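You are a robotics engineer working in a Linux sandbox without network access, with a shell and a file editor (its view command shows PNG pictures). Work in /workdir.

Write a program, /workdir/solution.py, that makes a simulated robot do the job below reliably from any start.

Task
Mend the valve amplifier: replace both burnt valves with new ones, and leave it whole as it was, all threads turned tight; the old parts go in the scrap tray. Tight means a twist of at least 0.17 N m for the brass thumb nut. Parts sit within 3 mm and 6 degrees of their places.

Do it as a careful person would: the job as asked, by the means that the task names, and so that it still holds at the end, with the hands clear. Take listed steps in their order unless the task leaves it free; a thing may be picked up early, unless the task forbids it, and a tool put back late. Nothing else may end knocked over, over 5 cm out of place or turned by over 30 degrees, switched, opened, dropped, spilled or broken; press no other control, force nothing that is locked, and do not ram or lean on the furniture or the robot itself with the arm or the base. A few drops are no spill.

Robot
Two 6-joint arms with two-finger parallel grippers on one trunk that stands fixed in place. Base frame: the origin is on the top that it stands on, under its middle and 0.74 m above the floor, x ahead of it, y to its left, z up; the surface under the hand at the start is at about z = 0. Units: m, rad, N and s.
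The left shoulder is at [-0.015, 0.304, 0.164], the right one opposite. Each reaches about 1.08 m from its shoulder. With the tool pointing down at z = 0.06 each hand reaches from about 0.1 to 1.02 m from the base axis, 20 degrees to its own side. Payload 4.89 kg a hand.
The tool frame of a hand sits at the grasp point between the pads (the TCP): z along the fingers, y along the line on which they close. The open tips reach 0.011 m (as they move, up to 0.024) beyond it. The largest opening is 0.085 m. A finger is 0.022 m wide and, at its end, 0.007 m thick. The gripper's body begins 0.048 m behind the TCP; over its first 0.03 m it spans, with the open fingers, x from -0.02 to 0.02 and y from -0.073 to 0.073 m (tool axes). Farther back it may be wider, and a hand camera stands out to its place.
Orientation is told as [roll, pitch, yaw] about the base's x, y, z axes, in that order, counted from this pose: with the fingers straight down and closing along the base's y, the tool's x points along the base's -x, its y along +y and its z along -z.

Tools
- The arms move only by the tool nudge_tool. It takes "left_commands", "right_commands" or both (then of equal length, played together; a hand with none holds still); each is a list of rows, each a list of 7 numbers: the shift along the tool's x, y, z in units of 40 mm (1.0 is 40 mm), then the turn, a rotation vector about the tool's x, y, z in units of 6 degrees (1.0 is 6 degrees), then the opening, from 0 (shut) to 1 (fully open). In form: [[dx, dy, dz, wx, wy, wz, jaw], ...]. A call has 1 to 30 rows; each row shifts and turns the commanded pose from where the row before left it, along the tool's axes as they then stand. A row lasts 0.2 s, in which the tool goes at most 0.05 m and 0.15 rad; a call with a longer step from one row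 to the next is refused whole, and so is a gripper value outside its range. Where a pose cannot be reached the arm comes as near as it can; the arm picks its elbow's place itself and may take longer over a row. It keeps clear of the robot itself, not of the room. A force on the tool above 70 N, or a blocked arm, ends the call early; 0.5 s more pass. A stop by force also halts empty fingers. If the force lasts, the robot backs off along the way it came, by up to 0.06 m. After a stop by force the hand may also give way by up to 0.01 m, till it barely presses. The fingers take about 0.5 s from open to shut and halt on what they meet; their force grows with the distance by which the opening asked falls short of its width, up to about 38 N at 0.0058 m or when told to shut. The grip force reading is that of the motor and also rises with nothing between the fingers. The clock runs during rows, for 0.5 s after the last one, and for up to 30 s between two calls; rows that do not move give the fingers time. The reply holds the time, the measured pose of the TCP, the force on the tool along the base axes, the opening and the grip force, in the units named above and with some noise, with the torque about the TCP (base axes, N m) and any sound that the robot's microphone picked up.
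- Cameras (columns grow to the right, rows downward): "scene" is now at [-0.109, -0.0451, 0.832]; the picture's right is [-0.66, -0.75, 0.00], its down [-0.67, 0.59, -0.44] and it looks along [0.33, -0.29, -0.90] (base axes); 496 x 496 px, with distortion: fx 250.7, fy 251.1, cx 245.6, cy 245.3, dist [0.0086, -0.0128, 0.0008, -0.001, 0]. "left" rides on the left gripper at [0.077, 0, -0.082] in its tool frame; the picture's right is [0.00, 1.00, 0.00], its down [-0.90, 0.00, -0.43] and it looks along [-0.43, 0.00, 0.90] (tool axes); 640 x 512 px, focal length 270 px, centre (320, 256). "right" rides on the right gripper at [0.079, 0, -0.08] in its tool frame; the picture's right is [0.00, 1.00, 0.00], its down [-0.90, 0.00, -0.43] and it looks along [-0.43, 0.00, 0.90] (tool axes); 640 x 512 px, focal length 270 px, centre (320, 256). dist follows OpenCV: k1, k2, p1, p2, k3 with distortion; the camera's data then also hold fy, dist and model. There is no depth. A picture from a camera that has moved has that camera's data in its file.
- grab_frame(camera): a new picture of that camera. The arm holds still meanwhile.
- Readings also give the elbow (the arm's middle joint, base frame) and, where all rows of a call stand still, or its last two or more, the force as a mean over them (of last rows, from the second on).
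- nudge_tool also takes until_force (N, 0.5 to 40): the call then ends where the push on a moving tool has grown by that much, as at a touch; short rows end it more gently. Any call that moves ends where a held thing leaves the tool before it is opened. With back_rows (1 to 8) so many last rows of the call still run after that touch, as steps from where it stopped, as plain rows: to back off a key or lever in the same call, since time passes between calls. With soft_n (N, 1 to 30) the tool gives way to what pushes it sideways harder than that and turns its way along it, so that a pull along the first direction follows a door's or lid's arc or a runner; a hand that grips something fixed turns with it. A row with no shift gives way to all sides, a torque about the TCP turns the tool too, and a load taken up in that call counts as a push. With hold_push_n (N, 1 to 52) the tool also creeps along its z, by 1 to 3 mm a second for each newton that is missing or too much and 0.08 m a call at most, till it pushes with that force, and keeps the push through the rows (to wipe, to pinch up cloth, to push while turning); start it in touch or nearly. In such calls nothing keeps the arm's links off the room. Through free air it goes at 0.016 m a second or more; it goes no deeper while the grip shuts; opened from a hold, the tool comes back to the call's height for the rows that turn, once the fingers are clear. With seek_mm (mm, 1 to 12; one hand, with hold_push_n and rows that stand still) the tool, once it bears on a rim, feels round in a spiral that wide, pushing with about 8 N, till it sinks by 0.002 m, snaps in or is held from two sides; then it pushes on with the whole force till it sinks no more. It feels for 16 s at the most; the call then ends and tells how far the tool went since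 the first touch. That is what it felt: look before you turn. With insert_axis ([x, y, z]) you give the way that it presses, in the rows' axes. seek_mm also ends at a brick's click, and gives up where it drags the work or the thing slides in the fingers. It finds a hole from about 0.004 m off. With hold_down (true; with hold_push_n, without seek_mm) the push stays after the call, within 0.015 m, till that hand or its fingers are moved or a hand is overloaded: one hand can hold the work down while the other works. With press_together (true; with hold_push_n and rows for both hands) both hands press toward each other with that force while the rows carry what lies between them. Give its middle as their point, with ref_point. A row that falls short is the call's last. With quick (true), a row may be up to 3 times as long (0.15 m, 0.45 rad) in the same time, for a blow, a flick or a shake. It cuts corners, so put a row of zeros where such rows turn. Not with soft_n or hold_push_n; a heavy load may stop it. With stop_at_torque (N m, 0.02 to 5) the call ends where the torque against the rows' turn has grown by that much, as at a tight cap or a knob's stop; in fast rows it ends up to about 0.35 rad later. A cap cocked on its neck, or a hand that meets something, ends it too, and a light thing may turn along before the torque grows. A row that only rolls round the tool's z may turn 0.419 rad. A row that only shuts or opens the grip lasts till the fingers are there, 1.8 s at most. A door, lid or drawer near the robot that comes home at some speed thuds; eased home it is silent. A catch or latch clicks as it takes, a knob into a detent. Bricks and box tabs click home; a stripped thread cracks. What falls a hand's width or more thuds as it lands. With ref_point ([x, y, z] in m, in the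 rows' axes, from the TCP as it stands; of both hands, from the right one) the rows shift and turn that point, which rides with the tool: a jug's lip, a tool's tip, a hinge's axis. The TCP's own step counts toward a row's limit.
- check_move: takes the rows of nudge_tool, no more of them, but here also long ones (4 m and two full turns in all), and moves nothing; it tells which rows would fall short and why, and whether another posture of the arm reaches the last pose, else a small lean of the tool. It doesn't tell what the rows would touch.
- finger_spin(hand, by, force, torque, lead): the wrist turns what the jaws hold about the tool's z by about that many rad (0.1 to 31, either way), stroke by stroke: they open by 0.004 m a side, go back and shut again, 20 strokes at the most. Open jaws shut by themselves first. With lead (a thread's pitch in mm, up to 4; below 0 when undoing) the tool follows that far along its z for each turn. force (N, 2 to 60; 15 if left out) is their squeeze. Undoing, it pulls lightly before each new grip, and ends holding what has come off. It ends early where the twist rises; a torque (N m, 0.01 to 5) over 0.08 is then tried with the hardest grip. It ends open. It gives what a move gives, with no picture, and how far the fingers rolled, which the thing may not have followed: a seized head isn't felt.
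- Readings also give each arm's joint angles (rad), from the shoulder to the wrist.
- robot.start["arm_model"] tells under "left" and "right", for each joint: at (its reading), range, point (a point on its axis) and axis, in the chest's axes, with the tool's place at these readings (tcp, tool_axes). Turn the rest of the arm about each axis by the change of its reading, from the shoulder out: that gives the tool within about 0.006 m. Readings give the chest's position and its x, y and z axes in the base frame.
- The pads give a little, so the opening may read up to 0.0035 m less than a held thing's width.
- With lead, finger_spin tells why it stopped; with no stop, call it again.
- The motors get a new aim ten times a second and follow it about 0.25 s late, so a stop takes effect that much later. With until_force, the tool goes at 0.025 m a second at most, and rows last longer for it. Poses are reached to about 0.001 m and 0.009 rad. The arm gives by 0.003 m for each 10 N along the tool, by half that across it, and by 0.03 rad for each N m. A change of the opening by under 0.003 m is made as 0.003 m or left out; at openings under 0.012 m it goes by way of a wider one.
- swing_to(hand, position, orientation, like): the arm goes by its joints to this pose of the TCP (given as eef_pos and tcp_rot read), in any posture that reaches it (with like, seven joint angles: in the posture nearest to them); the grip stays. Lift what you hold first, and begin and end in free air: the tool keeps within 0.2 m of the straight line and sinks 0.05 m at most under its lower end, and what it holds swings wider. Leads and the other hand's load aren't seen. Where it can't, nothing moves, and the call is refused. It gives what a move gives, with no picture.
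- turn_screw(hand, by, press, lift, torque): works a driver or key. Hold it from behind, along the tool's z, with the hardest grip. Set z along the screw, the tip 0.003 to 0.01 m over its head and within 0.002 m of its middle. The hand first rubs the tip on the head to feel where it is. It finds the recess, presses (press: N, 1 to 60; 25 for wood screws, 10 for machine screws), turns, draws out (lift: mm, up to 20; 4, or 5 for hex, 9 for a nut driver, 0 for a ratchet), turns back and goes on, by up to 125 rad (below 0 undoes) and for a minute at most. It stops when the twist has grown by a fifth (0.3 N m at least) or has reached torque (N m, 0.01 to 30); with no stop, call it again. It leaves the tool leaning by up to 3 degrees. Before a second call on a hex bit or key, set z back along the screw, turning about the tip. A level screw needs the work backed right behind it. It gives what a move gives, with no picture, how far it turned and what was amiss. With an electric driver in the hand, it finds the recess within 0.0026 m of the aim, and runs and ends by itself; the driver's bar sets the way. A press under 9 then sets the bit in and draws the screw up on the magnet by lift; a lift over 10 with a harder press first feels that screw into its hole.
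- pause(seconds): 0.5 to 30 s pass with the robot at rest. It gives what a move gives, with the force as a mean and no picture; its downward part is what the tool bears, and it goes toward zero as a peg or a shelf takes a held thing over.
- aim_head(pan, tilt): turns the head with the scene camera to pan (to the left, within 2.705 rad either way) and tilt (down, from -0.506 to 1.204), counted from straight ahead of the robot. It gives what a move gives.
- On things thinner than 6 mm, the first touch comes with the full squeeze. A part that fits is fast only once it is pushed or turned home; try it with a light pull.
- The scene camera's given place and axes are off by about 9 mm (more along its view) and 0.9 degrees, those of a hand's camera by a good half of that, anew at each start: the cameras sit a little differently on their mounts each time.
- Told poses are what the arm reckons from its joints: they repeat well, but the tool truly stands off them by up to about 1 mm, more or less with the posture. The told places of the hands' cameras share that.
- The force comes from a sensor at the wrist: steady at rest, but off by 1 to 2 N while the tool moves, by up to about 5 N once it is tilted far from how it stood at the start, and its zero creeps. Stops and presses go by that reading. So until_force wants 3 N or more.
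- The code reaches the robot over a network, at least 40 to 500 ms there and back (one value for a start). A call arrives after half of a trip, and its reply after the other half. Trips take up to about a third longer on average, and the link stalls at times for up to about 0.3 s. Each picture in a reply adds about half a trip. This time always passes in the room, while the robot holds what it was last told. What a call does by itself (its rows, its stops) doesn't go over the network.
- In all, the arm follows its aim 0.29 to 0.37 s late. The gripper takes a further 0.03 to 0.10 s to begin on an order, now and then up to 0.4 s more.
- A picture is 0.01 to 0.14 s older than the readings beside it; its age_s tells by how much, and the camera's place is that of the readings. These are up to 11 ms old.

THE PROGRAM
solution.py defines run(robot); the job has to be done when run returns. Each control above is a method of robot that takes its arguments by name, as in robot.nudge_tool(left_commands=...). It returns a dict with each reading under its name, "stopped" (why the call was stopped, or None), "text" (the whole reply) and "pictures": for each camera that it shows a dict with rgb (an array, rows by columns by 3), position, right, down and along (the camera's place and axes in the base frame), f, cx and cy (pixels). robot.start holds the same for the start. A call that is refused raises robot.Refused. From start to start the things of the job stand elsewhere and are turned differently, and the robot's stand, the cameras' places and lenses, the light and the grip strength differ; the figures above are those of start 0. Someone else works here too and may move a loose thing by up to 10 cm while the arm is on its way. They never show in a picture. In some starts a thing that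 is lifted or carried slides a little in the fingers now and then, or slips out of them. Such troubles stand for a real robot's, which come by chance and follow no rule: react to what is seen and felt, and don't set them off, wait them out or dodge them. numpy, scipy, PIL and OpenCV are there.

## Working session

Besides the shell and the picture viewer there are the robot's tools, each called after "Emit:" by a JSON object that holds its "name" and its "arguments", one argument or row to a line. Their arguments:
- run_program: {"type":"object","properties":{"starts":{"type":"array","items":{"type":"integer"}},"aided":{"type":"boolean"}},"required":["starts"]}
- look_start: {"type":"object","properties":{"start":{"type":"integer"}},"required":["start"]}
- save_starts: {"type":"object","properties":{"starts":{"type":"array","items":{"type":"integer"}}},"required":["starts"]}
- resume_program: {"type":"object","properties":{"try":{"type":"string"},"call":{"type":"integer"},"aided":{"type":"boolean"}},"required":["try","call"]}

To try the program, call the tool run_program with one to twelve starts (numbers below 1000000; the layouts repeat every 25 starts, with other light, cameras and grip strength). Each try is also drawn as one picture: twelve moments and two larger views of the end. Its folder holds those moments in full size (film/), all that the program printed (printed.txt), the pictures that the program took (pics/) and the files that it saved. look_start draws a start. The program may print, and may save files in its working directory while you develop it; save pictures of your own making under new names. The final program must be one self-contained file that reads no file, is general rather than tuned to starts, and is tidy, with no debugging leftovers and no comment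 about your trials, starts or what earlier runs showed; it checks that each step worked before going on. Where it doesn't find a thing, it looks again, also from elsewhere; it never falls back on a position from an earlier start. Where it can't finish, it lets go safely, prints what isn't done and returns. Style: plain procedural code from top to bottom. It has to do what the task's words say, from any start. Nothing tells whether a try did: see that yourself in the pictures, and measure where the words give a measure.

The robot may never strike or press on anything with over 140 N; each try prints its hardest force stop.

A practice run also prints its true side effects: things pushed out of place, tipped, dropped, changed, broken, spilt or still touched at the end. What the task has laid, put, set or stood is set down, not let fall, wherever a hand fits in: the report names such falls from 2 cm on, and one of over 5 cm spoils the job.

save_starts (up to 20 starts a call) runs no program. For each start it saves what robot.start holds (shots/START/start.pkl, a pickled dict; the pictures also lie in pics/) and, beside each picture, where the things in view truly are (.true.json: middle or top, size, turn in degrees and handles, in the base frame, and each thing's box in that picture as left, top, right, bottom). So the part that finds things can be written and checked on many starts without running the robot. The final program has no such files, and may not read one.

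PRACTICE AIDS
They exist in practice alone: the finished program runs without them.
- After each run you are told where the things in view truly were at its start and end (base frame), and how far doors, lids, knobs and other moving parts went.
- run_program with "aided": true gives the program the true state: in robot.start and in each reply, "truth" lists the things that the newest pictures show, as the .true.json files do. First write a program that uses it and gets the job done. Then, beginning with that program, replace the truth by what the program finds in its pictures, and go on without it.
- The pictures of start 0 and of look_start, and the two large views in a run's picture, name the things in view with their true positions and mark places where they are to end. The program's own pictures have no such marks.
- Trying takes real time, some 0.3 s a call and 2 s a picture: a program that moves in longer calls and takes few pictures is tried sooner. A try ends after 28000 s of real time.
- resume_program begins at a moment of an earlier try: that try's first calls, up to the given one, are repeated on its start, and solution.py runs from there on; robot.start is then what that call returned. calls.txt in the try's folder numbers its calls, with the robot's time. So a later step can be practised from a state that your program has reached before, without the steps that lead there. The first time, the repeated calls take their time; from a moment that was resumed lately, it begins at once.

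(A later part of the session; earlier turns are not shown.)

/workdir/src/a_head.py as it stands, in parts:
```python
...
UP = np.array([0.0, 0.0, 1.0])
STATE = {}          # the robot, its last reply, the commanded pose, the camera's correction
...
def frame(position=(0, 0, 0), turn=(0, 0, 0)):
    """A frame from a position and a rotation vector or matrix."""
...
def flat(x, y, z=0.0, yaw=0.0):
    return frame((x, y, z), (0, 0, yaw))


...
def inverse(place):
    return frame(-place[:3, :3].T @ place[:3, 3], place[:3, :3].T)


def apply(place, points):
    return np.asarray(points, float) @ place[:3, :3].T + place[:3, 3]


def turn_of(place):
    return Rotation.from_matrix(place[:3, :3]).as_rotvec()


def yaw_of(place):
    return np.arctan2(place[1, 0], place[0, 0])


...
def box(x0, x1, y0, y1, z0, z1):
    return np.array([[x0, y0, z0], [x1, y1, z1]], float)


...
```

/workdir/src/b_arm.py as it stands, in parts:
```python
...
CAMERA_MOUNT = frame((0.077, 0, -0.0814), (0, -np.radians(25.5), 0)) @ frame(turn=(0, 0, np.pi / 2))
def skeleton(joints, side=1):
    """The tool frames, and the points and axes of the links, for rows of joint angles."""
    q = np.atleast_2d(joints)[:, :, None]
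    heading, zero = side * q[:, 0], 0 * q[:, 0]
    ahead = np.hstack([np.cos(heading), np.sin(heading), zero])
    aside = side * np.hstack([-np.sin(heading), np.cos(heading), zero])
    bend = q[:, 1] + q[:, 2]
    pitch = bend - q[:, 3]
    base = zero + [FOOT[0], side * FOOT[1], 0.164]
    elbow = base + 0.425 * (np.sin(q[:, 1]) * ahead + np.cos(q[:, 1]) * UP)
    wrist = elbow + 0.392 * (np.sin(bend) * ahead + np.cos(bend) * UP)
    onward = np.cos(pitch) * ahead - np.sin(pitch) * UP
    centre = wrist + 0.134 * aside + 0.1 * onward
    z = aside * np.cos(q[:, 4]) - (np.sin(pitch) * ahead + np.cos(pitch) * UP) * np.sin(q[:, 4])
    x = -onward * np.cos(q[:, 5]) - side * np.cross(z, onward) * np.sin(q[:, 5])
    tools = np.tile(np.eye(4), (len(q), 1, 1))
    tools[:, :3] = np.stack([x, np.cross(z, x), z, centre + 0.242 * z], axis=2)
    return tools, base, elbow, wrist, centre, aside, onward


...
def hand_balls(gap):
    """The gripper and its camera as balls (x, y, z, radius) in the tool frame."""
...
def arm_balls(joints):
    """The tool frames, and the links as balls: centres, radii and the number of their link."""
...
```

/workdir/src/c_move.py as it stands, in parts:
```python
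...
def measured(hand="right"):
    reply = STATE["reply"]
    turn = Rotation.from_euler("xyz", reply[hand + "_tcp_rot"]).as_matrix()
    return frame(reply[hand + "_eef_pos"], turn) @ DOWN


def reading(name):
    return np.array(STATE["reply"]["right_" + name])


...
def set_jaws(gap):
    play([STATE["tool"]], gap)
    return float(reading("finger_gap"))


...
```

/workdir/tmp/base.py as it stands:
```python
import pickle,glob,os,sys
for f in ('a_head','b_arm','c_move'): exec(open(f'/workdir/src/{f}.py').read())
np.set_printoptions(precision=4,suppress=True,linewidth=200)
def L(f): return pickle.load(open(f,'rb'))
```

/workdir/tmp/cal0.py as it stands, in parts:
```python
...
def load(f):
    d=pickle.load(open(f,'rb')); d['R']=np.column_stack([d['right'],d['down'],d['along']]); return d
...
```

View /workdir/tmp/a.png

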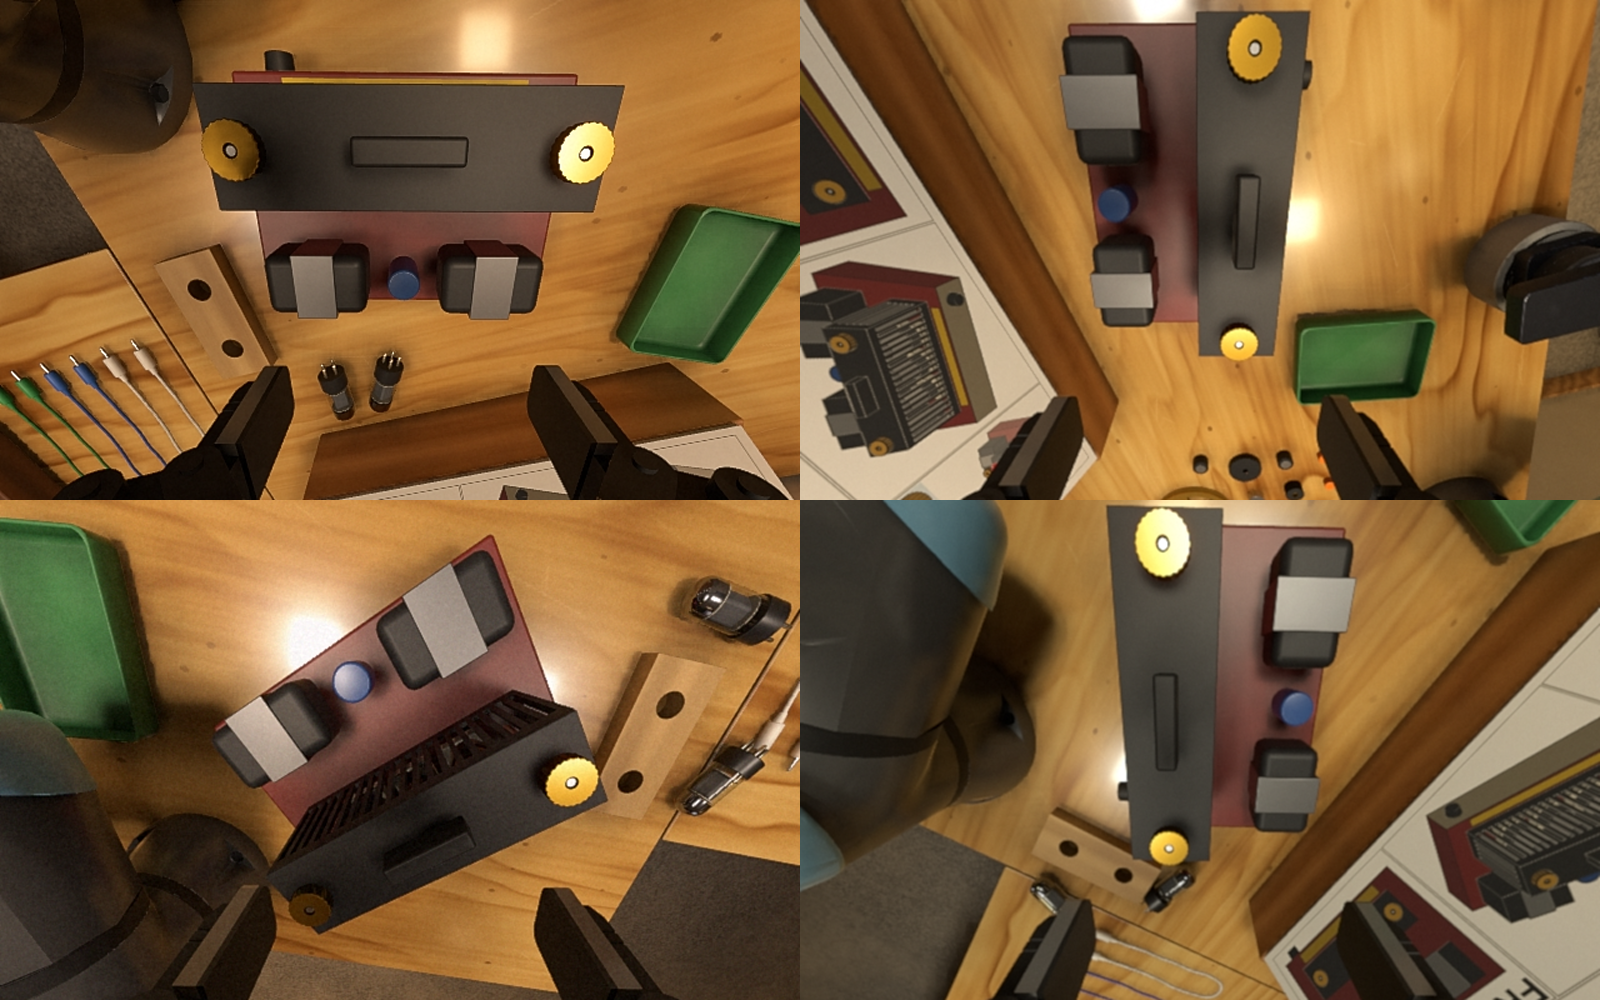

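```bash
cd /workdir && python3 - <<'E'
exec(open('tmp/base.py').read())
for s in range(0,25,3):
    M=[]
    for f in sorted(glob.glob(f'sv/{s}/*.pkl')):
        if 'scene' in f or 'left' in f: continue
        d=L(f); STATE['reply']=d['read']; c=frame(d['position'],Rotation.from_matrix(np.column_stack([d['right'],d['down'],d['along']])).as_matrix())
        m=inverse(CAMERA_MOUNT)@inverse(measured())@c; M.append(np.r_[m[:3,3]*1e3,np.degrees(turn_of(m))])
    print(s,np.mean(M,0).round(2),np.std(M,0).round(2),d['f'],d['cx'],d['cy'],d.get('dist'))
print(CAMERA_MOUNT)
E
```

```text
0 [ 0.   -2.39  0.09  0.01 -0.04  0.08] [0.31 0.32 0.17 0.05 0.06 0.04] 270.4 320.0 256.0 None
3 [-0.02  0.2   0.08  0.02  0.05 -0.06] [0.23 0.23 0.19 0.05 0.04 0.05] 270.4 320.0 256.0 None
6 [-0.15  0.23 -0.05  0.02  0.04  0.08] [0.2  0.35 0.21 0.1  0.12 0.06] 270.4 320.0 256.0 None
9 [-0.12  0.21  0.02  0.05  0.02 -0.  ] [0.29 0.29 0.19 0.05 0.03 0.04] 270.4 320.0 256.0 None
12 [-0.15  0.06 -0.12  0.05  0.02 -0.03] [0.3  0.21 0.14 0.1  0.06 0.07] 270.4 320.0 256.0 None
15 [-0.07  0.18  0.12  0.03  0.02 -0.11] [0.35 0.22 0.16 0.05 0.06 0.05] 270.4 320.0 256.0 None
18 [ 0.13  0.22  0.1   0.01 -0.02  0.07] [0.26 0.3  0.22 0.07 0.07 0.04] 270.4 320.0 256.0 None
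21 [-0.07  0.09  0.24 -0.01  0.01  0.01] [0.45 0.25 0.21 0.05 0.04 0.05] 270.4 320.0 256.0 None
24 [ 0.12  0.06 -0.08  0.03  0.02  0.02] [0.35 0.31 0.2  0.04 0.06 0.06] 270.4 320.0 256.0 None
[[ 0.     -0.9026 -0.4305  0.077 ]
 [ 1.      0.      0.      0.    ]
 [ 0.     -0.4305  0.9026 -0.0814]
 [ 0.      0.      0.      1.    ]]
```

```bash
cd /workdir && cat > src/d_see.py <<'E'
# ---------------------------------------------------------------- seeing

def view_of(picture, on_hand):
    """A picture with its camera's frame and a mask of what the right arm does not hide."""
    axes = Rotation.from_matrix(np.column_stack([picture["right"], picture["down"], picture["along"]]))
    rgb = np.float32(picture["rgb"])
    view = {"told": frame(picture["position"], axes.as_matrix()), "on_hand": on_hand, "rgb": rgb,
            "lab": lab_of(rgb), "dist": picture.get("dist"),
            "focus": np.array([picture["f"], picture.get("fy", picture["f"])]),
            "middle": np.array([picture["cx"], picture["cy"]]) - 0.5}
    tools, links, radii, _ = arm_balls(np.delete(reading("joint angles"), 2))
    hand = hand_balls(float(reading("finger_gap")))[10:]
    view["open"] = unhidden(view, np.vstack([np.c_[links[0], radii - 0.005][:40],
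                                             np.c_[apply(tools[0], hand[:, :3]), hand[:, 3] + 0.002]]))
    return view


def lab_of(rgb):
    """Lightness (glare cut off) and two colour axes."""
    lab = cv2.cvtColor(np.float32(rgb) / 255, cv2.COLOR_RGB2Lab)
    lab[..., 0] = np.minimum(lab[..., 0], 75)
    return lab


def camera_of(view, fix=None):
    return view["told"] @ (STATE["fix"] if fix is None else fix) if view["on_hand"] else view["told"]


def unhidden(view, balls):
    """1 where none of the balls is in the camera's way, else 0."""
    rows, columns = view["rgb"].shape[:2]
    rays = np.dstack(np.meshgrid(np.arange(1.5, columns, 4), np.arange(1.5, rows, 4)))
    rays = np.dstack([(rays - view["middle"]) / view["focus"], np.ones(rays.shape[:2])])
    centres = apply(inverse(camera_of(view)), balls[:, :3])
    depth = rays / np.linalg.norm(rays, axis=2, keepdims=True) @ centres.T
    hidden = (depth > 0) & (np.sum(centres ** 2, 1) - depth ** 2 < balls[:, 3] ** 2)
    return cv2.resize(np.float32(~hidden.any(2)), (columns, rows), interpolation=cv2.INTER_NEAREST)


def project(view, points, fix=None):
    local = apply(inverse(camera_of(view, fix)), points)
    ray = local[..., :2] / np.maximum(local[..., 2:], 1e-3)
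    if view["dist"] is not None:
        square = np.minimum(np.sum(ray ** 2, -1, keepdims=True), 3)
        ray = ray * (1 + view["dist"][0] * square + view["dist"][1] * square ** 2)
    return ray * view["focus"] + view["middle"]


def sample(image, pixels):
    """The image at these pixels; 0 outside."""
    flat_list = np.float32(pixels).reshape(-1, 2)
    padded = np.pad(flat_list, ((0, -len(flat_list) % 1024), (0, 0))).reshape(-1, 1024, 2)
    values = cv2.remap(image, padded, None, cv2.INTER_LINEAR)
    return values.reshape(-1, *image.shape[2:])[:len(flat_list)].reshape(pixels.shape[:-1] + image.shape[2:])


def behind(eye, points, place, boxes):
    """Which of the points a thing's boxes hide from an eye."""
    start, ends = apply(inverse(place), eye), apply(inverse(place), points)
    way = ends - start + 1e-9
    hidden = np.zeros(points.shape[:-1], bool)
    for low, high in boxes:
        a, b = (low + 0.0005 - start) / way, (high - 0.0005 - start) / way
        hidden |= np.minimum(a, b).max(-1) < np.minimum(np.maximum(a, b).min(-1), 1)
    return hidden


def in_sight(view, points, things):
    seen = sample(view["open"], project(view, points)) > 0.99
    for place, boxes in things:
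        seen &= ~behind(camera_of(view)[:3, 3], points, place, boxes)
    return seen


def patch(x, y, z, colour):
    """Rows (x, y, z, r, g, b) of a colour pattern."""
    return [(a, b, z, *colour) for a in np.atleast_1d(x) for b in np.atleast_1d(y)]


def likeness(view, pattern, spots):
    """How well the picture matches a pattern laid at each (x, y, yaw), from -1 to 1."""
    pattern = np.array(pattern)
    ground = spots[:, :1] + 1j * spots[:, 1:2] + np.exp(1j * spots[:, 2:]) * (pattern[:, 0] + 1j * pattern[:, 1])
    pixels = project(view, np.dstack([ground.real, ground.imag, 0 * ground.real + pattern[:, 2]]))
    weight = np.float32(sample(view["open"], pixels) > 0.99)[..., None]
    count = weight.sum(1, keepdims=True) + 1e-6
    seen, wanted = [weight * (colours - (weight * colours).sum(1, keepdims=True) / count)
                    for colours in (sample(view["lab"], pixels), lab_of(pattern[None, :, 3:]))]
    product, mine, theirs = [np.sum(a * b, (1, 2)) for a, b in ((seen, wanted), (seen, seen), (wanted, wanted))]
    strength = np.sqrt(np.maximum(mine, 0.4 * theirs) * theirs) + 1e-6
    return product / strength * np.minimum(count.ravel() / len(pattern) + 0.2, 1)


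def search(view, pattern, area, step, yaws, wanted=1):
    """The best matches of a pattern within area (x0, x1, y0, y1), as (likeness, frame)."""
    spots = np.array(np.meshgrid(np.arange(*area[:2], step), np.arange(*area[2:], step), yaws)).reshape(3, -1).T
    spots = spots[sample(view["open"], project(view, spots * [1, 1, 0] + UP * pattern[0][2])) > 0]
    if not len(spots):
        return []
    scores = np.concatenate([likeness(view, pattern, part) for part in np.array_split(spots, len(spots) // 8000 + 1)])
    steps = np.array([step, step, np.ptp(yaws) / len(yaws)])
    around = np.array(np.meshgrid(*[np.linspace(-1, 1, 5)] * 3)).reshape(3, -1).T * steps
    matches = []
    for _ in range(wanted + 2):
        spot = spots[scores.argmax()]
        scores[np.linalg.norm(spots[:, :2] - spot[:2], axis=1) < 0.025] = -1
        for scale in (0.8, 0.4, 0.2):
            near = likeness(view, pattern, spot + around * scale)
            spot = spot + around[near.argmax()] * scale
        if all(np.linalg.norm(place[:2, 3] - spot[:2]) > 0.025 for _, place in matches):
            matches.append((near.max(), flat(spot[0], spot[1], 0, spot[2])))
    return sorted(matches, key=lambda match: -match[0])[:wanted]


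def edge(start, end, count, contrast):
    """Rows (point, direction, colour step from its right side to its left) along a straight edge."""
    points = np.linspace(start, end, count + 2)[1:-1]
    return np.hstack([points, np.tile([*np.subtract(end, start), *contrast], (count, 1))])


def rectangle(x0, x1, y0, y1, z, contrast, spacing=0.005):
    ends = np.array([[x0, y0, z], [x1, y0, z], [x1, y1, z], [x0, y1, z], [x0, y0, z]])
    return np.vstack([edge(a, b, int(np.linalg.norm(b - a) / spacing), contrast) for a, b in zip(ends, ends[1:])])


def circle(x, y, z, radius, contrast, count=24):
    angle = np.arange(count) * 2 * np.pi / count
    spokes = np.c_[np.cos(angle), np.sin(angle), 0 * angle]
    return np.hstack([[x, y, z] + radius * spokes, np.cross(UP, spokes), np.tile(contrast, (count, 1))])


def find_edges(view, place, edges, reach, fix):
    """For each model edge: the pixel where the picture has it, its normal and its strength."""
    pixels = project(view, apply(place, edges[:, :3]), fix)
    along = project(view, apply(place, edges[:, :3] + 1e-4 * edges[:, 3:6]), fix) - pixels
    along /= np.linalg.norm(along, axis=1, keepdims=True) + 1e-12
    normal = along[:, ::-1] * [1, -1]
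    offsets = np.arange(-reach - 1.5, reach + 1.6, 0.5)
    line = pixels[:, None] + normal[:, None] * offsets[:, None]
    colours = sum(sample(view["rgb"], line + side * along[:, None]) for side in (-1.2, 0, 1.2)) / 3
    contrast = edges[:, 6:9] / np.linalg.norm(edges[:, 6:9], axis=1, keepdims=True)
    slope = np.einsum("ijk,ik->ij", colours[:, 4:] - colours[:, :-4], contrast)
    offsets = offsets[2:-2]
    peak = (np.sqrt(np.maximum(slope, 0)) * np.exp(-0.5 * (offsets / reach) ** 2))[:, 1:-1].argmax(1) + 1
    rows = np.arange(len(edges))
    for _ in range(2):
        peak = np.clip(peak + np.argmax([slope[rows, peak + side] for side in (-1, 0, 1)], 0) - 1, 1, len(offsets) - 2)
    a, b, c = (slope[rows, peak + side] for side in (-1, 0, 1))
    offset = offsets[peak] + 0.25 * np.clip((a - c) / np.minimum(a - 2 * b + c, -1e-6), -1, 1)
    return pixels + normal * offset[:, None], normal, np.where((b >= a) & (b >= c), b, 0)


def fit(views, outline, boxes, place, freedom, reaches=(8, 6, 4, 3, 2, 2), others=(), calibrate=False):
    """Move a thing's frame till its edges lie on those in the pictures.

    outline gives the edges for an eye in the thing's frame; freedom is how far the thing may be off
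    along and about its own axes. With calibrate, the hand camera's mounting is fitted too.
    Returns the frame and the share of the visible edges that were found where they belong.
    """
    scale = np.r_[freedom, np.array([0.005, 0.005, 0.005, 0.01, 0.01, 0.01]) * calibrate]
    free = np.flatnonzero(scale)
    change = np.zeros(12)

    def frames(values):
        return place @ frame(values[:3], values[3:6]), STATE["fix"] @ frame(values[6:9], values[9:])

    def misses(values):
        now, fix = frames(values)
        return np.concatenate([np.sum((project(view, apply(now, points), fix) - pixels) * normal, 1)
                               for view, points, pixels, normal, _ in found])

    for reach in reaches:
        now, fix = frames(change)
        found = []
        for view in views:
            edges = outline(apply(inverse(now), camera_of(view, fix)[:3, 3]))
            edges = edges[in_sight(view, apply(now, edges[:, :3]), [(now, boxes), *others])]
            if len(edges):
                found.append((view, edges[:, :3], *find_edges(view, now, edges, reach, fix)))
        if not found:
            return place, 0.0
        trust = np.clip((np.concatenate([item[4] for item in found]) - 8) / 25, 0, 1)
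        for _ in range(3):
            miss = misses(change)
            slopes = np.array([misses(change + 1e-3 * scale * np.eye(12)[i]) - miss for i in free]).T * 1e3
            weighted = slopes.T * trust / (1 + (miss / (0.25 * reach)) ** 2)
            change[free] -= scale[free] * np.linalg.solve(weighted @ slopes + np.eye(len(free)),
                                                          weighted @ miss + change[free] / scale[free])
    now, STATE["fix"] = frames(change)
    STATE["dev"] = (found, misses(change), trust)
    return now, np.sum((np.abs(misses(change)) < 1.3) & (trust > 0.1)) / max(len(trust), 20)


E
cat > tmp/base.py <<'E'
import pickle,glob,os,sys,time
for f in ('a_head','b_arm','c_move','d_see','e_things'):
    if os.path.exists(f'/workdir/src/{f}.py'): exec(open(f'/workdir/src/{f}.py').read())
np.set_printoptions(precision=4,suppress=True,linewidth=200)
STATE['fix']=np.eye(4); STATE['held']=None
def L(f): return pickle.load(open(f,'rb'))
def V(f):
    d=L(f); STATE['reply']=d['read']; v=view_of(d,'scene' not in f and 'left' not in f); v['truth']=d['truth']; v['name']=f; v['tool']=measured(); v['read']=d['read']; return v
def TR(s):
    T=[]
    for f in glob.glob(f'/workdir/sv/{s}/*.pkl'):
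        for t in L(f)['truth']:
            if 'centre' in t and not any(t['name']==o['name'] and np.linalg.norm(np.subtract(t['centre'],o['centre']))<.015 for o in T): T.append(t)
    return T
def amp_true(T):
    c=[t for t in T if t['name']=='valve cage'][0]; return flat(*c['centre'][:2],0,np.radians(c['yaw']))
def show(views,sc=1,crop=None,cols=2,out='tmp/a.png',dev=True):
    ims=[]; k=0; found,miss,trust=STATE['dev']
    for v in views:
        im=cv2.resize(np.uint8(v['rgb'][:,:,::-1]*(0.6+0.4*v['open'][...,None])),None,fx=sc,fy=sc,interpolation=cv2.INTER_CUBIC); k=0
        for w,pts,px,n,st in found:
            if w is v:
                for p,nn,m,t in zip(px,n,miss[k:],trust[k:]):
                    q=(p+nn*m+.5)*sc-.5; cv2.circle(im,tuple(int(round(a*16)) for a in q),16,(0,255,0) if abs(m)<1.3 and t>.1 else (0,0,255),-1,16,4)
            k+=len(pts)
        if crop: im=im[int(crop[1]*sc):int(crop[3]*sc),int(crop[0]*sc):int(crop[2]*sc)]
        ims.append(im)
    if out is None: return ims
    sheet(ims,cols,out)
def sheet(ims,cols,out='tmp/a.png'):
    H=max(i.shape[0] for i in ims); W=max(i.shape[1] for i in ims)
    ims=[cv2.copyMakeBorder(i,0,H-i.shape[0],0,W-i.shape[1],0) for i in ims]
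    while len(ims)%cols: ims.append(ims[0]*0)
    cv2.imwrite(out,np.vstack([np.hstack(ims[i:i+cols]) for i in range(0,len(ims),cols)]))
E
cat > tmp/t1.py <<'E'
exec(open('tmp/base.py').read())
DARK=(-1,-1,-1); LIGHT=(1,1,1)
G=dict(nut=circle(-.078,0,.172,.0122,(1,.7,0)),nut2=circle(.078,0,.172,.0122,(1,.7,0)),cage=rectangle(-.095,.095,-.027,.027,.159,(-1,-.4,-.2)),
 s1=rectangle(-.077,-.047,.065,.115,.107,(1,1,1)),s2=rectangle(.047,.077,.065,.115,.107,(1,1,1)),cap=circle(0,.09,.10,.011,(-.6,.2,1),16),
 lab=rectangle(-.085,.085,-.046,-.031,.055,(.5,1,-.2)),ch=rectangle(-.12,.12,-.05,.12,.055,(-.7,-1,-.3),.008))
B=[box(-.095,.095,-.027,.027,.055,.159),box(-.097,.097,.067,.113,.055,.104),box(-.119,.119,-.049,.119,0,.054)]
for s in range(25):
    STATE['fix']=np.eye(4)
    vs=[V(f) for f in sorted(glob.glob(f'sv/{s}/cal*.pkl')+glob.glob(f'sv/{s}/high*.pkl'))]; a=amp_true(TR(s)); t0=time.time()
    E=np.vstack([G[k] for k in ('nut','nut2','cage','s1','s2')])
    p,q=fit(vs,lambda eye:E,B,a,[.02,.02,0,0,0,.1],(14,12,10,8,6,4,3,2,2),calibrate=True)
    d=inverse(a)@p; print(s,len(vs),round(q,2),(d[:2,3]*1e3).round(1),np.degrees(yaw_of(d)).round(1),(STATE['fix'][:3,3]*1e3).round(1),np.degrees(turn_of(STATE['fix'])).round(2),np.median(abs(STATE['dev'][1])).round(2),round(time.time()-t0,1))
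    pickle.dump((p,STATE['fix']),open(f'tmp/cal_{s}.pkl','wb'))
    if s==9:
        E=np.vstack(list(G.values())); fit(vs,lambda eye:E,B,p,[1e-6,1e-6,0,0,0,1e-6],(3,)); show(vs[:4],1.25,(0,0,640,400))
E
python3 tmp/t1.py
```

```text
0 5 0.01 [0.3 1.4] 0.5 [1.4 9.4 9. ] [0.35 0.6  0.01] 9.48 0.1
1 7 0.2 [0.  0.5] -0.3 [-0.7  3.4 -7.1] [ 0.34 -0.33 -0.2 ] 2.31 0.1
2 8 0.15 [1.  0.6] 0.0 [ 1.8  4.7 -5.4] [-0.25 -0.07  0.42] 3.41 0.1
3 7 0.21 [1.5 0.5] -0.8 [ 0.9 -2.4 -5.2] [0.12 0.09 0.16] 2.63 0.1
4 7 0.02 [-5.3 -3.1] -1.9 [9.3 2.  9.7] [ 0.01  0.59 -0.3 ] 9.78 0.1
5 7 0.11 [-0.3  0.1] -0.7 [-0.6  0.9  7.2] [-0.41 -0.56 -0.06] 3.54 0.1
6 7 0.25 [0.1 0. ] 0.6 [ 0.1  4.1 -2.3] [ 0.03  0.35 -0.95] 2.14 0.1
7 8 0.15 [0.2 0. ] 0.4 [0.9 4.5 6.8] [-0.14 -0.12 -0.48] 4.29 0.1
8 8 0.16 [ 0.7 -0. ] -0.0 [-0.   0.7  1.9] [-0.18  0.51  0.24] 2.57 0.1
9 7 0.13 [-0.1  0.3] -0.2 [-4.1  5.3 -4.1] [-0.46  0.15 -0.05] 5.01 0.1
10 7 0.12 [-0.3 -0.3] -0.1 [-3.6  1.9 17.8] [ 0.39 -0.3   0.45] 5.63 0.1
11 8 0.11 [0.2 0.2] 0.6 [1.6 0.5 8.7] [-0.6  -0.95 -0.14] 3.85 0.1
12 8 0.24 [-0.1 -0.7] 0.6 [-0.3 -4.5 -5.2] [-0.29  0.17 -0.31] 2.39 0.1
13 5 0.09 [-0.8 -0.2] -0.8 [ 2.6  3.3 11. ] [-0.31 -0.54 -0.22] 5.0 0.1
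14 8 0.16 [0.5 0.6] -0.1 [ 0.7 -4.1  4.6] [ 0.07 -0.52 -0.16] 2.98 0.1
15 7 0.09 [-0.  -0.2] -0.7 [-6.6 -4.  -1.4] [ 0.31  0.1  -0.13] 6.22 0.1
16 7 0.2 [-0.6  0.1] -0.5 [-5.1 -2.9  7.6] [-0.17  0.19  0.57] 2.43 0.1
17 7 0.18 [0.5 0.4] 0.0 [-6.1 -0.1 -0.1] [0.16 0.29 0.12] 3.08 0.1
18 8 0.18 [0.5 0.3] 0.1 [1.4 1.5 9.8] [ 0.17  0.18 -0.24] 2.97 0.1
19 8 0.17 [0.3 0.3] -0.2 [-0.8  1.6 -8. ] [-0.56 -0.2   0.17] 2.55 0.1
20 7 0.24 [0.9 0.7] -0.7 [ 0.1  0.5 -2.3] [0.39 0.22 0.29] 1.86 0.1
21 7 0.22 [-0.1 -0.5] -0.2 [ -1.3   4.3 -11.4] [-0.31 -0.09  0.33] 2.62 0.1
22 8 0.33 [0.3 1. ] 0.6 [-0.   0.8 -6. ] [-0.33  0.22 -0.01] 1.58 0.1
23 5 0.31 [0.3 0.4] 0.6 [ 0.2 -0.1  4.5] [-0.21  0.14 -0.14] 1.84 0.1
24 7 0.09 [-0.9  0.3] 0.4 [-4.1  4.8  1.3] [-0.04  0.57  0.07] 3.69 0.1
```

View /workdir/tmp/a.png

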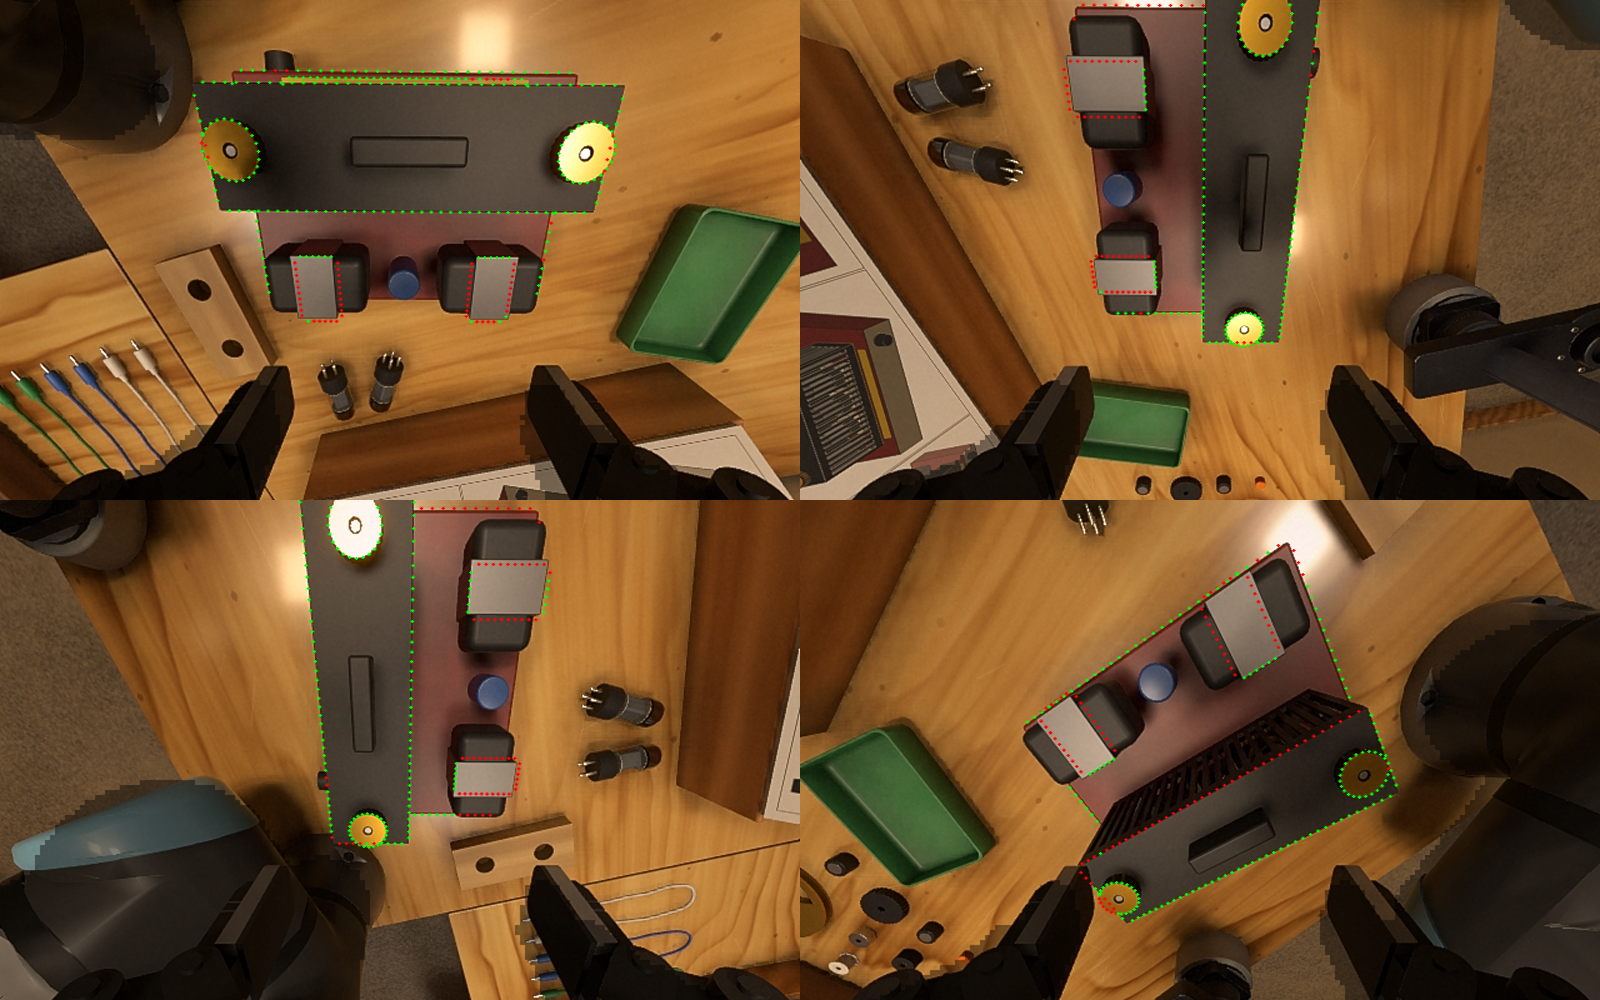

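```bash
cd /workdir && python3 - <<'E'
s=open('src/d_see.py').read()
s=s.replace('''    now, STATE["fix"] = frames(change)
    STATE["dev"] = (found, misses(change), trust)
    return now, np.sum((np.abs(misses(change)) < 1.3) & (trust > 0.1)) / max(len(trust), 20)''','''    miss = misses(change)
    now, STATE["fix"] = frames(change)
    STATE["dev"] = (found, miss, trust)
    return now, np.sum((np.abs(miss) < 1.3) & (trust > 0.1)) / max(len(trust), 20)''')
open('src/d_see.py','w').write(s)
E
cat > tmp/t2.py <<'E'
exec(open('tmp/base.py').read())
from scipy.optimize import least_squares
def geo(g):
    return dict(nut=np.vstack([circle(-.078,0,g[0],g[1],(1,.7,0)),circle(.078,0,g[0],g[1],(1,.7,0))]),cage=rectangle(-g[2],g[2],-g[3],g[3],.159,(-1,-.4,-.2),.0049),
 s=np.vstack([np.vstack([edge(a,b,8,(1,1,1)) for a,b in zip(R,R[1:])]) for R in [[(x0,g[6],g[8]),(x1,g[6],g[8]),(x1,g[7],g[8]),(x0,g[7],g[8]),(x0,g[6],g[8])] for x0,x1 in((g[4],g[5]),(-g[5],-g[4]))]]),
 cap=circle(0,g[9],g[10],g[11],(-.6,.2,1),16),
 lab=np.vstack([edge(a,b,n,(.5,1,-.2)) for R in [[(-g[12],g[13],g[15]),(g[12],g[13],g[15]),(g[12],g[14],g[15]),(-g[12],g[14],g[15]),(-g[12],g[13],g[15])]] for a,b,n in zip(R,R[1:],(25,5,25,5))]),
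 ch=np.vstack([edge(a,b,20,(-.7,-1,-.3)) for R in [[(-g[16],g[17],g[19]),(g[16],g[17],g[19]),(g[16],g[18],g[19]),(-g[16],g[18],g[19]),(-g[16],g[17],g[19])]] for a,b in zip(R,R[1:])]))
g=np.array([.172,.0122,.095,.027,.049,.080,.065,.114,.107,.09,.102,.011,.085,-.046,-.031,.055,.12,-.05,.12,.054])
B=[box(-.094,.094,-.026,.026,.055,.158),box(-.099,-.03,.067,.112,.055,.102),box(.03,.099,.067,.112,.055,.102),box(-.118,.118,-.048,.118,0,.051)]
S={s:([V(f) for f in sorted(glob.glob(f'sv/{s}/cal*.pkl')+glob.glob(f'sv/{s}/high*.pkl'))],*L(f'tmp/cal_{s}.pkl')) for s in range(0,25,2)}
for it in range(5):
    obs=[]
    for s,(vs,p,fx) in S.items():
        STATE['fix']=fx; G=geo(g); E=np.vstack([G[k] for k in (('nut','cage') if it==0 else ('nut','cage','s','lab'))])
        p,q=fit(vs,lambda eye:E,B,p,[.02,.02,0,0,0,.1],(6,4,3,2,2),calibrate=True); fx=STATE['fix']; S[s]=(vs,p,fx)
        if it==4: d=inverse(amp_true(TR(s)))@p; print(s,len(vs),round(q,2),(d[:2,3]*1e3).round(1),np.degrees(yaw_of(d)).round(1),(STATE['fix'][:3,3]*1e3).round(1),np.degrees(turn_of(STATE['fix'])).round(2),np.median(abs(STATE['dev'][1])).round(2))
        E=np.vstack(list(G.values()))
        for v in vs:
            ok=in_sight(v,apply(p,E[:,:3]),[(p,B)]); px,n,st=find_edges(v,p,E,4 if it<2 else 2,fx); obs.append((v,p,fx,ok&(st>15),px,n))
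    def res(x):
        E=np.vstack(list(geo(x).values())); return np.concatenate([((project(v,apply(p,E[:,:3]),fx)-px)*n).sum(1)[ok] for v,p,fx,ok,px,n in obs])
    o=least_squares(res,g,loss='cauchy',f_scale=.6,x_scale=1e-3,max_nfev=12); g=o.x; print((g*1e3).round(1),np.median(abs(o.fun)))
lab=np.concatenate([[k]*len(e) for k,e in geo(g).items()]); r=res(g); l=np.concatenate([lab[o[3]] for o in obs])
for k in geo(g): print(k,(l==k).sum(),np.median(abs(r[l==k])).round(2),np.mean(abs(r[l==k])<1).round(2))
E
python3 tmp/t2.py
```

```text
[172.2  12.1  94.9  27.1  50.6  79.6  64.9 112.4 106.4  90.8  94.8  11.7  85.5 -46.1 -30.3  54.4 119.6 -49.6 119.6  54. ] 0.2174027549941524
[172.2  12.1  94.9  27.1  50.6  79.7  64.9 112.4 106.4  90.9  94.5  11.7  85.6 -46.2 -30.2  53.9 119.6 -49.7 119.6  54. ] 0.2066426841563101
[172.3  12.1  95.   27.1  50.6  79.7  64.9 112.4 106.4  90.9  94.5  11.7  85.7 -46.2 -30.3  53.5 119.6 -49.6 119.6  54. ] 0.19911424697490043
[172.3  12.1  95.   27.1  50.6  79.7  64.9 112.4 106.5  90.9  94.6  11.7  85.7 -46.2 -30.3  53.4 119.6 -49.6 119.6  54. ] 0.19766548899158076
0 5 0.88 [0.3 1.5] 0.5 [1.4 9.6 9. ] [ 0.38  0.61 -0.03] 0.28
2 8 0.87 [0.8 0.6] -0.1 [ 1.9  4.8 -5.4] [-0.27 -0.12  0.6 ] 0.24
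4 7 0.87 [-5.3 -3.1] -1.9 [9.3 2.2 9.5] [ 0.03  0.6  -0.3 ] 0.23
6 7 0.9 [ 0.1 -0. ] 0.6 [-0.   4.3 -2.6] [ 0.06  0.4  -0.97] 0.22
8 8 0.87 [ 0.6 -0. ] 0.0 [-0.1  0.8  1.7] [-0.16  0.52  0.27] 0.24
10 7 0.91 [-0.3 -0.4] -0.0 [-3.6  2.  17.5] [ 0.39 -0.26  0.39] 0.2
12 8 0.85 [-0.2 -0.7] 0.5 [-0.3 -4.4 -5.3] [-0.27  0.16 -0.22] 0.27
14 8 0.87 [0.5 0.6] -0.1 [ 0.6 -4.1  4.4] [ 0.08 -0.48 -0.17] 0.25
16 7 0.85 [-0.6  0.1] -0.4 [-4.8 -2.8  7.5] [-0.17  0.14  0.48] 0.25
18 8 0.87 [0.5 0.3] 0.2 [1.4 1.7 9.6] [ 0.19  0.18 -0.25] 0.21
20 7 0.88 [0.8 0.7] -0.9 [ 0.   0.6 -2.4] [0.43 0.2  0.43] 0.26
22 8 0.91 [0.2 1. ] 0.6 [ 0.   0.9 -6.3] [-0.33  0.2   0.02] 0.19
24 7 0.87 [-1.   0.3] 0.4 [-4.   5.   1.1] [-0.02  0.56  0.06] 0.23
[172.4  12.1  95.   27.1  50.6  79.7  65.  112.4 106.5  90.9  94.6  11.7  85.7 -46.2 -30.3  53.4 119.6 -49.6 119.6  54.1] 0.19684624945527882
nut 4266 0.19 0.99
cage 6897 0.21 0.96
s 5896 0.19 1.0
cap 1519 0.24 0.99
lab 1349 0.13 0.98
ch 4062 0.2 0.95
```

```bash
cd /workdir && cat > tmp/t3.py <<'E'
exec(open('tmp/base.py').read())
E=np.vstack([circle(-.078,0,.172,.0121,(1,.7,0)),circle(.078,0,.172,.0121,(1,.7,0)),rectangle(-.095,.095,-.027,.027,.159,(-1,-.4,-.2)),rectangle(.0506,.0797,.065,.1124,.1065,(1,1,1)),rectangle(-.0797,-.0506,.065,.1124,.1065,(1,1,1))])
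B=[box(-.094,.094,-.026,.026,.055,.158),box(-.099,-.03,.067,.112,.055,.102),box(.03,.099,.067,.112,.055,.102),box(-.118,.118,-.048,.118,0,.051)]
C={}; ims=[]
for s in range(25):
    STATE['fix']=np.eye(4); T=TR(s)
    vs=[V(f) for f in sorted(glob.glob(f'sv/{s}/cal*.pkl')+glob.glob(f'sv/{s}/high*.pkl'))]
    p,q=fit(vs,lambda eye:E,B,amp_true(T),[.02,.02,0,0,0,.1],(14,12,10,8,6,4,3,2,2),calibrate=True); pickle.dump((p,STATE['fix']),open(f'tmp/cal_{s}.pkl','wb'))
    for v in vs:
        for k,P in dict(cage=(.04,.015,.159),red=(0,.048,.055),red2=(.11,0,.055),label=(0,-.033,.055),strap=(.065,.09,.1065),tr=(.09,.09,.104),cap=(0,.091,.0945),nut=(.078,.008,.172),wood=(0,-.08,0)).items():
            P=apply(p,[P])
            if in_sight(v,P,[(p,B)])[0]: C.setdefault(k,[]).append(sample(v['rgb'],project(v,P))[0])
    if s%2: continue
    for t in T:
        if t['name']=='valve' and t['centre'][2]<.03:
            P=flat(*t['centre'][:2],0,np.radians(t['yaw'])); row=[]
            for n in ('high0','sur1','cal0','cal2'):
                if not os.path.exists(f'sv/{s}/{n}.pkl'): continue
                v=V(f'sv/{s}/{n}.pkl'); u,w=np.meshgrid(np.arange(-.065,.065,.0005),np.arange(.04,-.04,-.0005)); X=apply(P,np.dstack([u,w,0*u+.015]))
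                if in_sight(v,X,[(p,B)]).mean()>.95: row.append(np.uint8(sample(v['rgb'],project(v,X))[:,:,::-1]))
            ims+=row[:2]
for k,c in C.items(): print(k,np.median(c,0),np.percentile(c,10,0),np.percentile(c,90,0))
sheet(ims[:42],6)
print([t for t in T if t['name'] in('valve','valve holder','scrap tray')])
E
python3 tmp/t3.py
```

```text
cage [66.5376 60.7437 52.7324] [45.6598 39.3057 33.5004] [85.941  77.4477 67.615 ]
red [116.9302  73.5312  62.96  ] [89.0234 56.4023 48.1164] [144.6096  98.4531  86.9321]
strap [136.9995 128.3164 112.0059] [92.9781 85.0881 77.3127] [167.847  154.3565 142.2032]
tr [65.9688 60.8555 53.0928] [51.4906 46.6437 41.0164] [80.9258 73.6375 65.9807]
cap [ 80.9756  97.373  130.0781] [ 58.8818  76.0875 105.0975] [155.3273 157.9375 168.561 ]
nut [229.0293 176.2725  53.5586] [140.6055  97.1514  24.793 ] [254.7734 254.4062 221.6367]
wood [181.7051 134.8066  70.1807] [156.0665 114.3781  57.3059] [215.6943 164.0212  96.7215]
label [148.4272 119.4004  52.2295] [117.75    94.5823  44.3844] [179.9621 139.791   63.1035]
red2 [91.5557 59.1904 49.2656] [76.75   44.627  37.0664] [107.2133  72.0602  62.6666]
[{'name': 'valve', 'centre': [0.423, -0.513, 0.015], 'size': [0.032, 0.032, 0.082], 'yaw': 66.0, 'tilt': 93, 'foot_top_z': [-0.009, 0.04]}, {'name': 'valve', 'centre': [0.22, -0.288, 0.099], 'size': [0.032, 0.032, 0.082], 'yaw': -70.0, 'tilt': 0, 'foot_top_z': [0.058, 0.14]}, {'name': 'valve', 'centre': [0.147, -0.557, 0.015], 'size': [0.032, 0.032, 0.082], 'yaw': -17.0, 'tilt': 93, 'foot_top_z': [-0.01, 0.04]}, {'name': 'valve holder', 'centre': [0.219, -0.487, 0.011], 'size': [0.06, 0.14, 0.022], 'yaw': -97.0, 'tilt': 0, 'foot_top_z': [0.0, 0.022]}, {'name': 'scrap tray', 'centre': [0.253, -0.036, 0.016], 'size': [0.11, 0.15, 0.032], 'yaw':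 -107.0, 'tilt': 0, 'foot_top_z': [0.0, 0.032]}]
```

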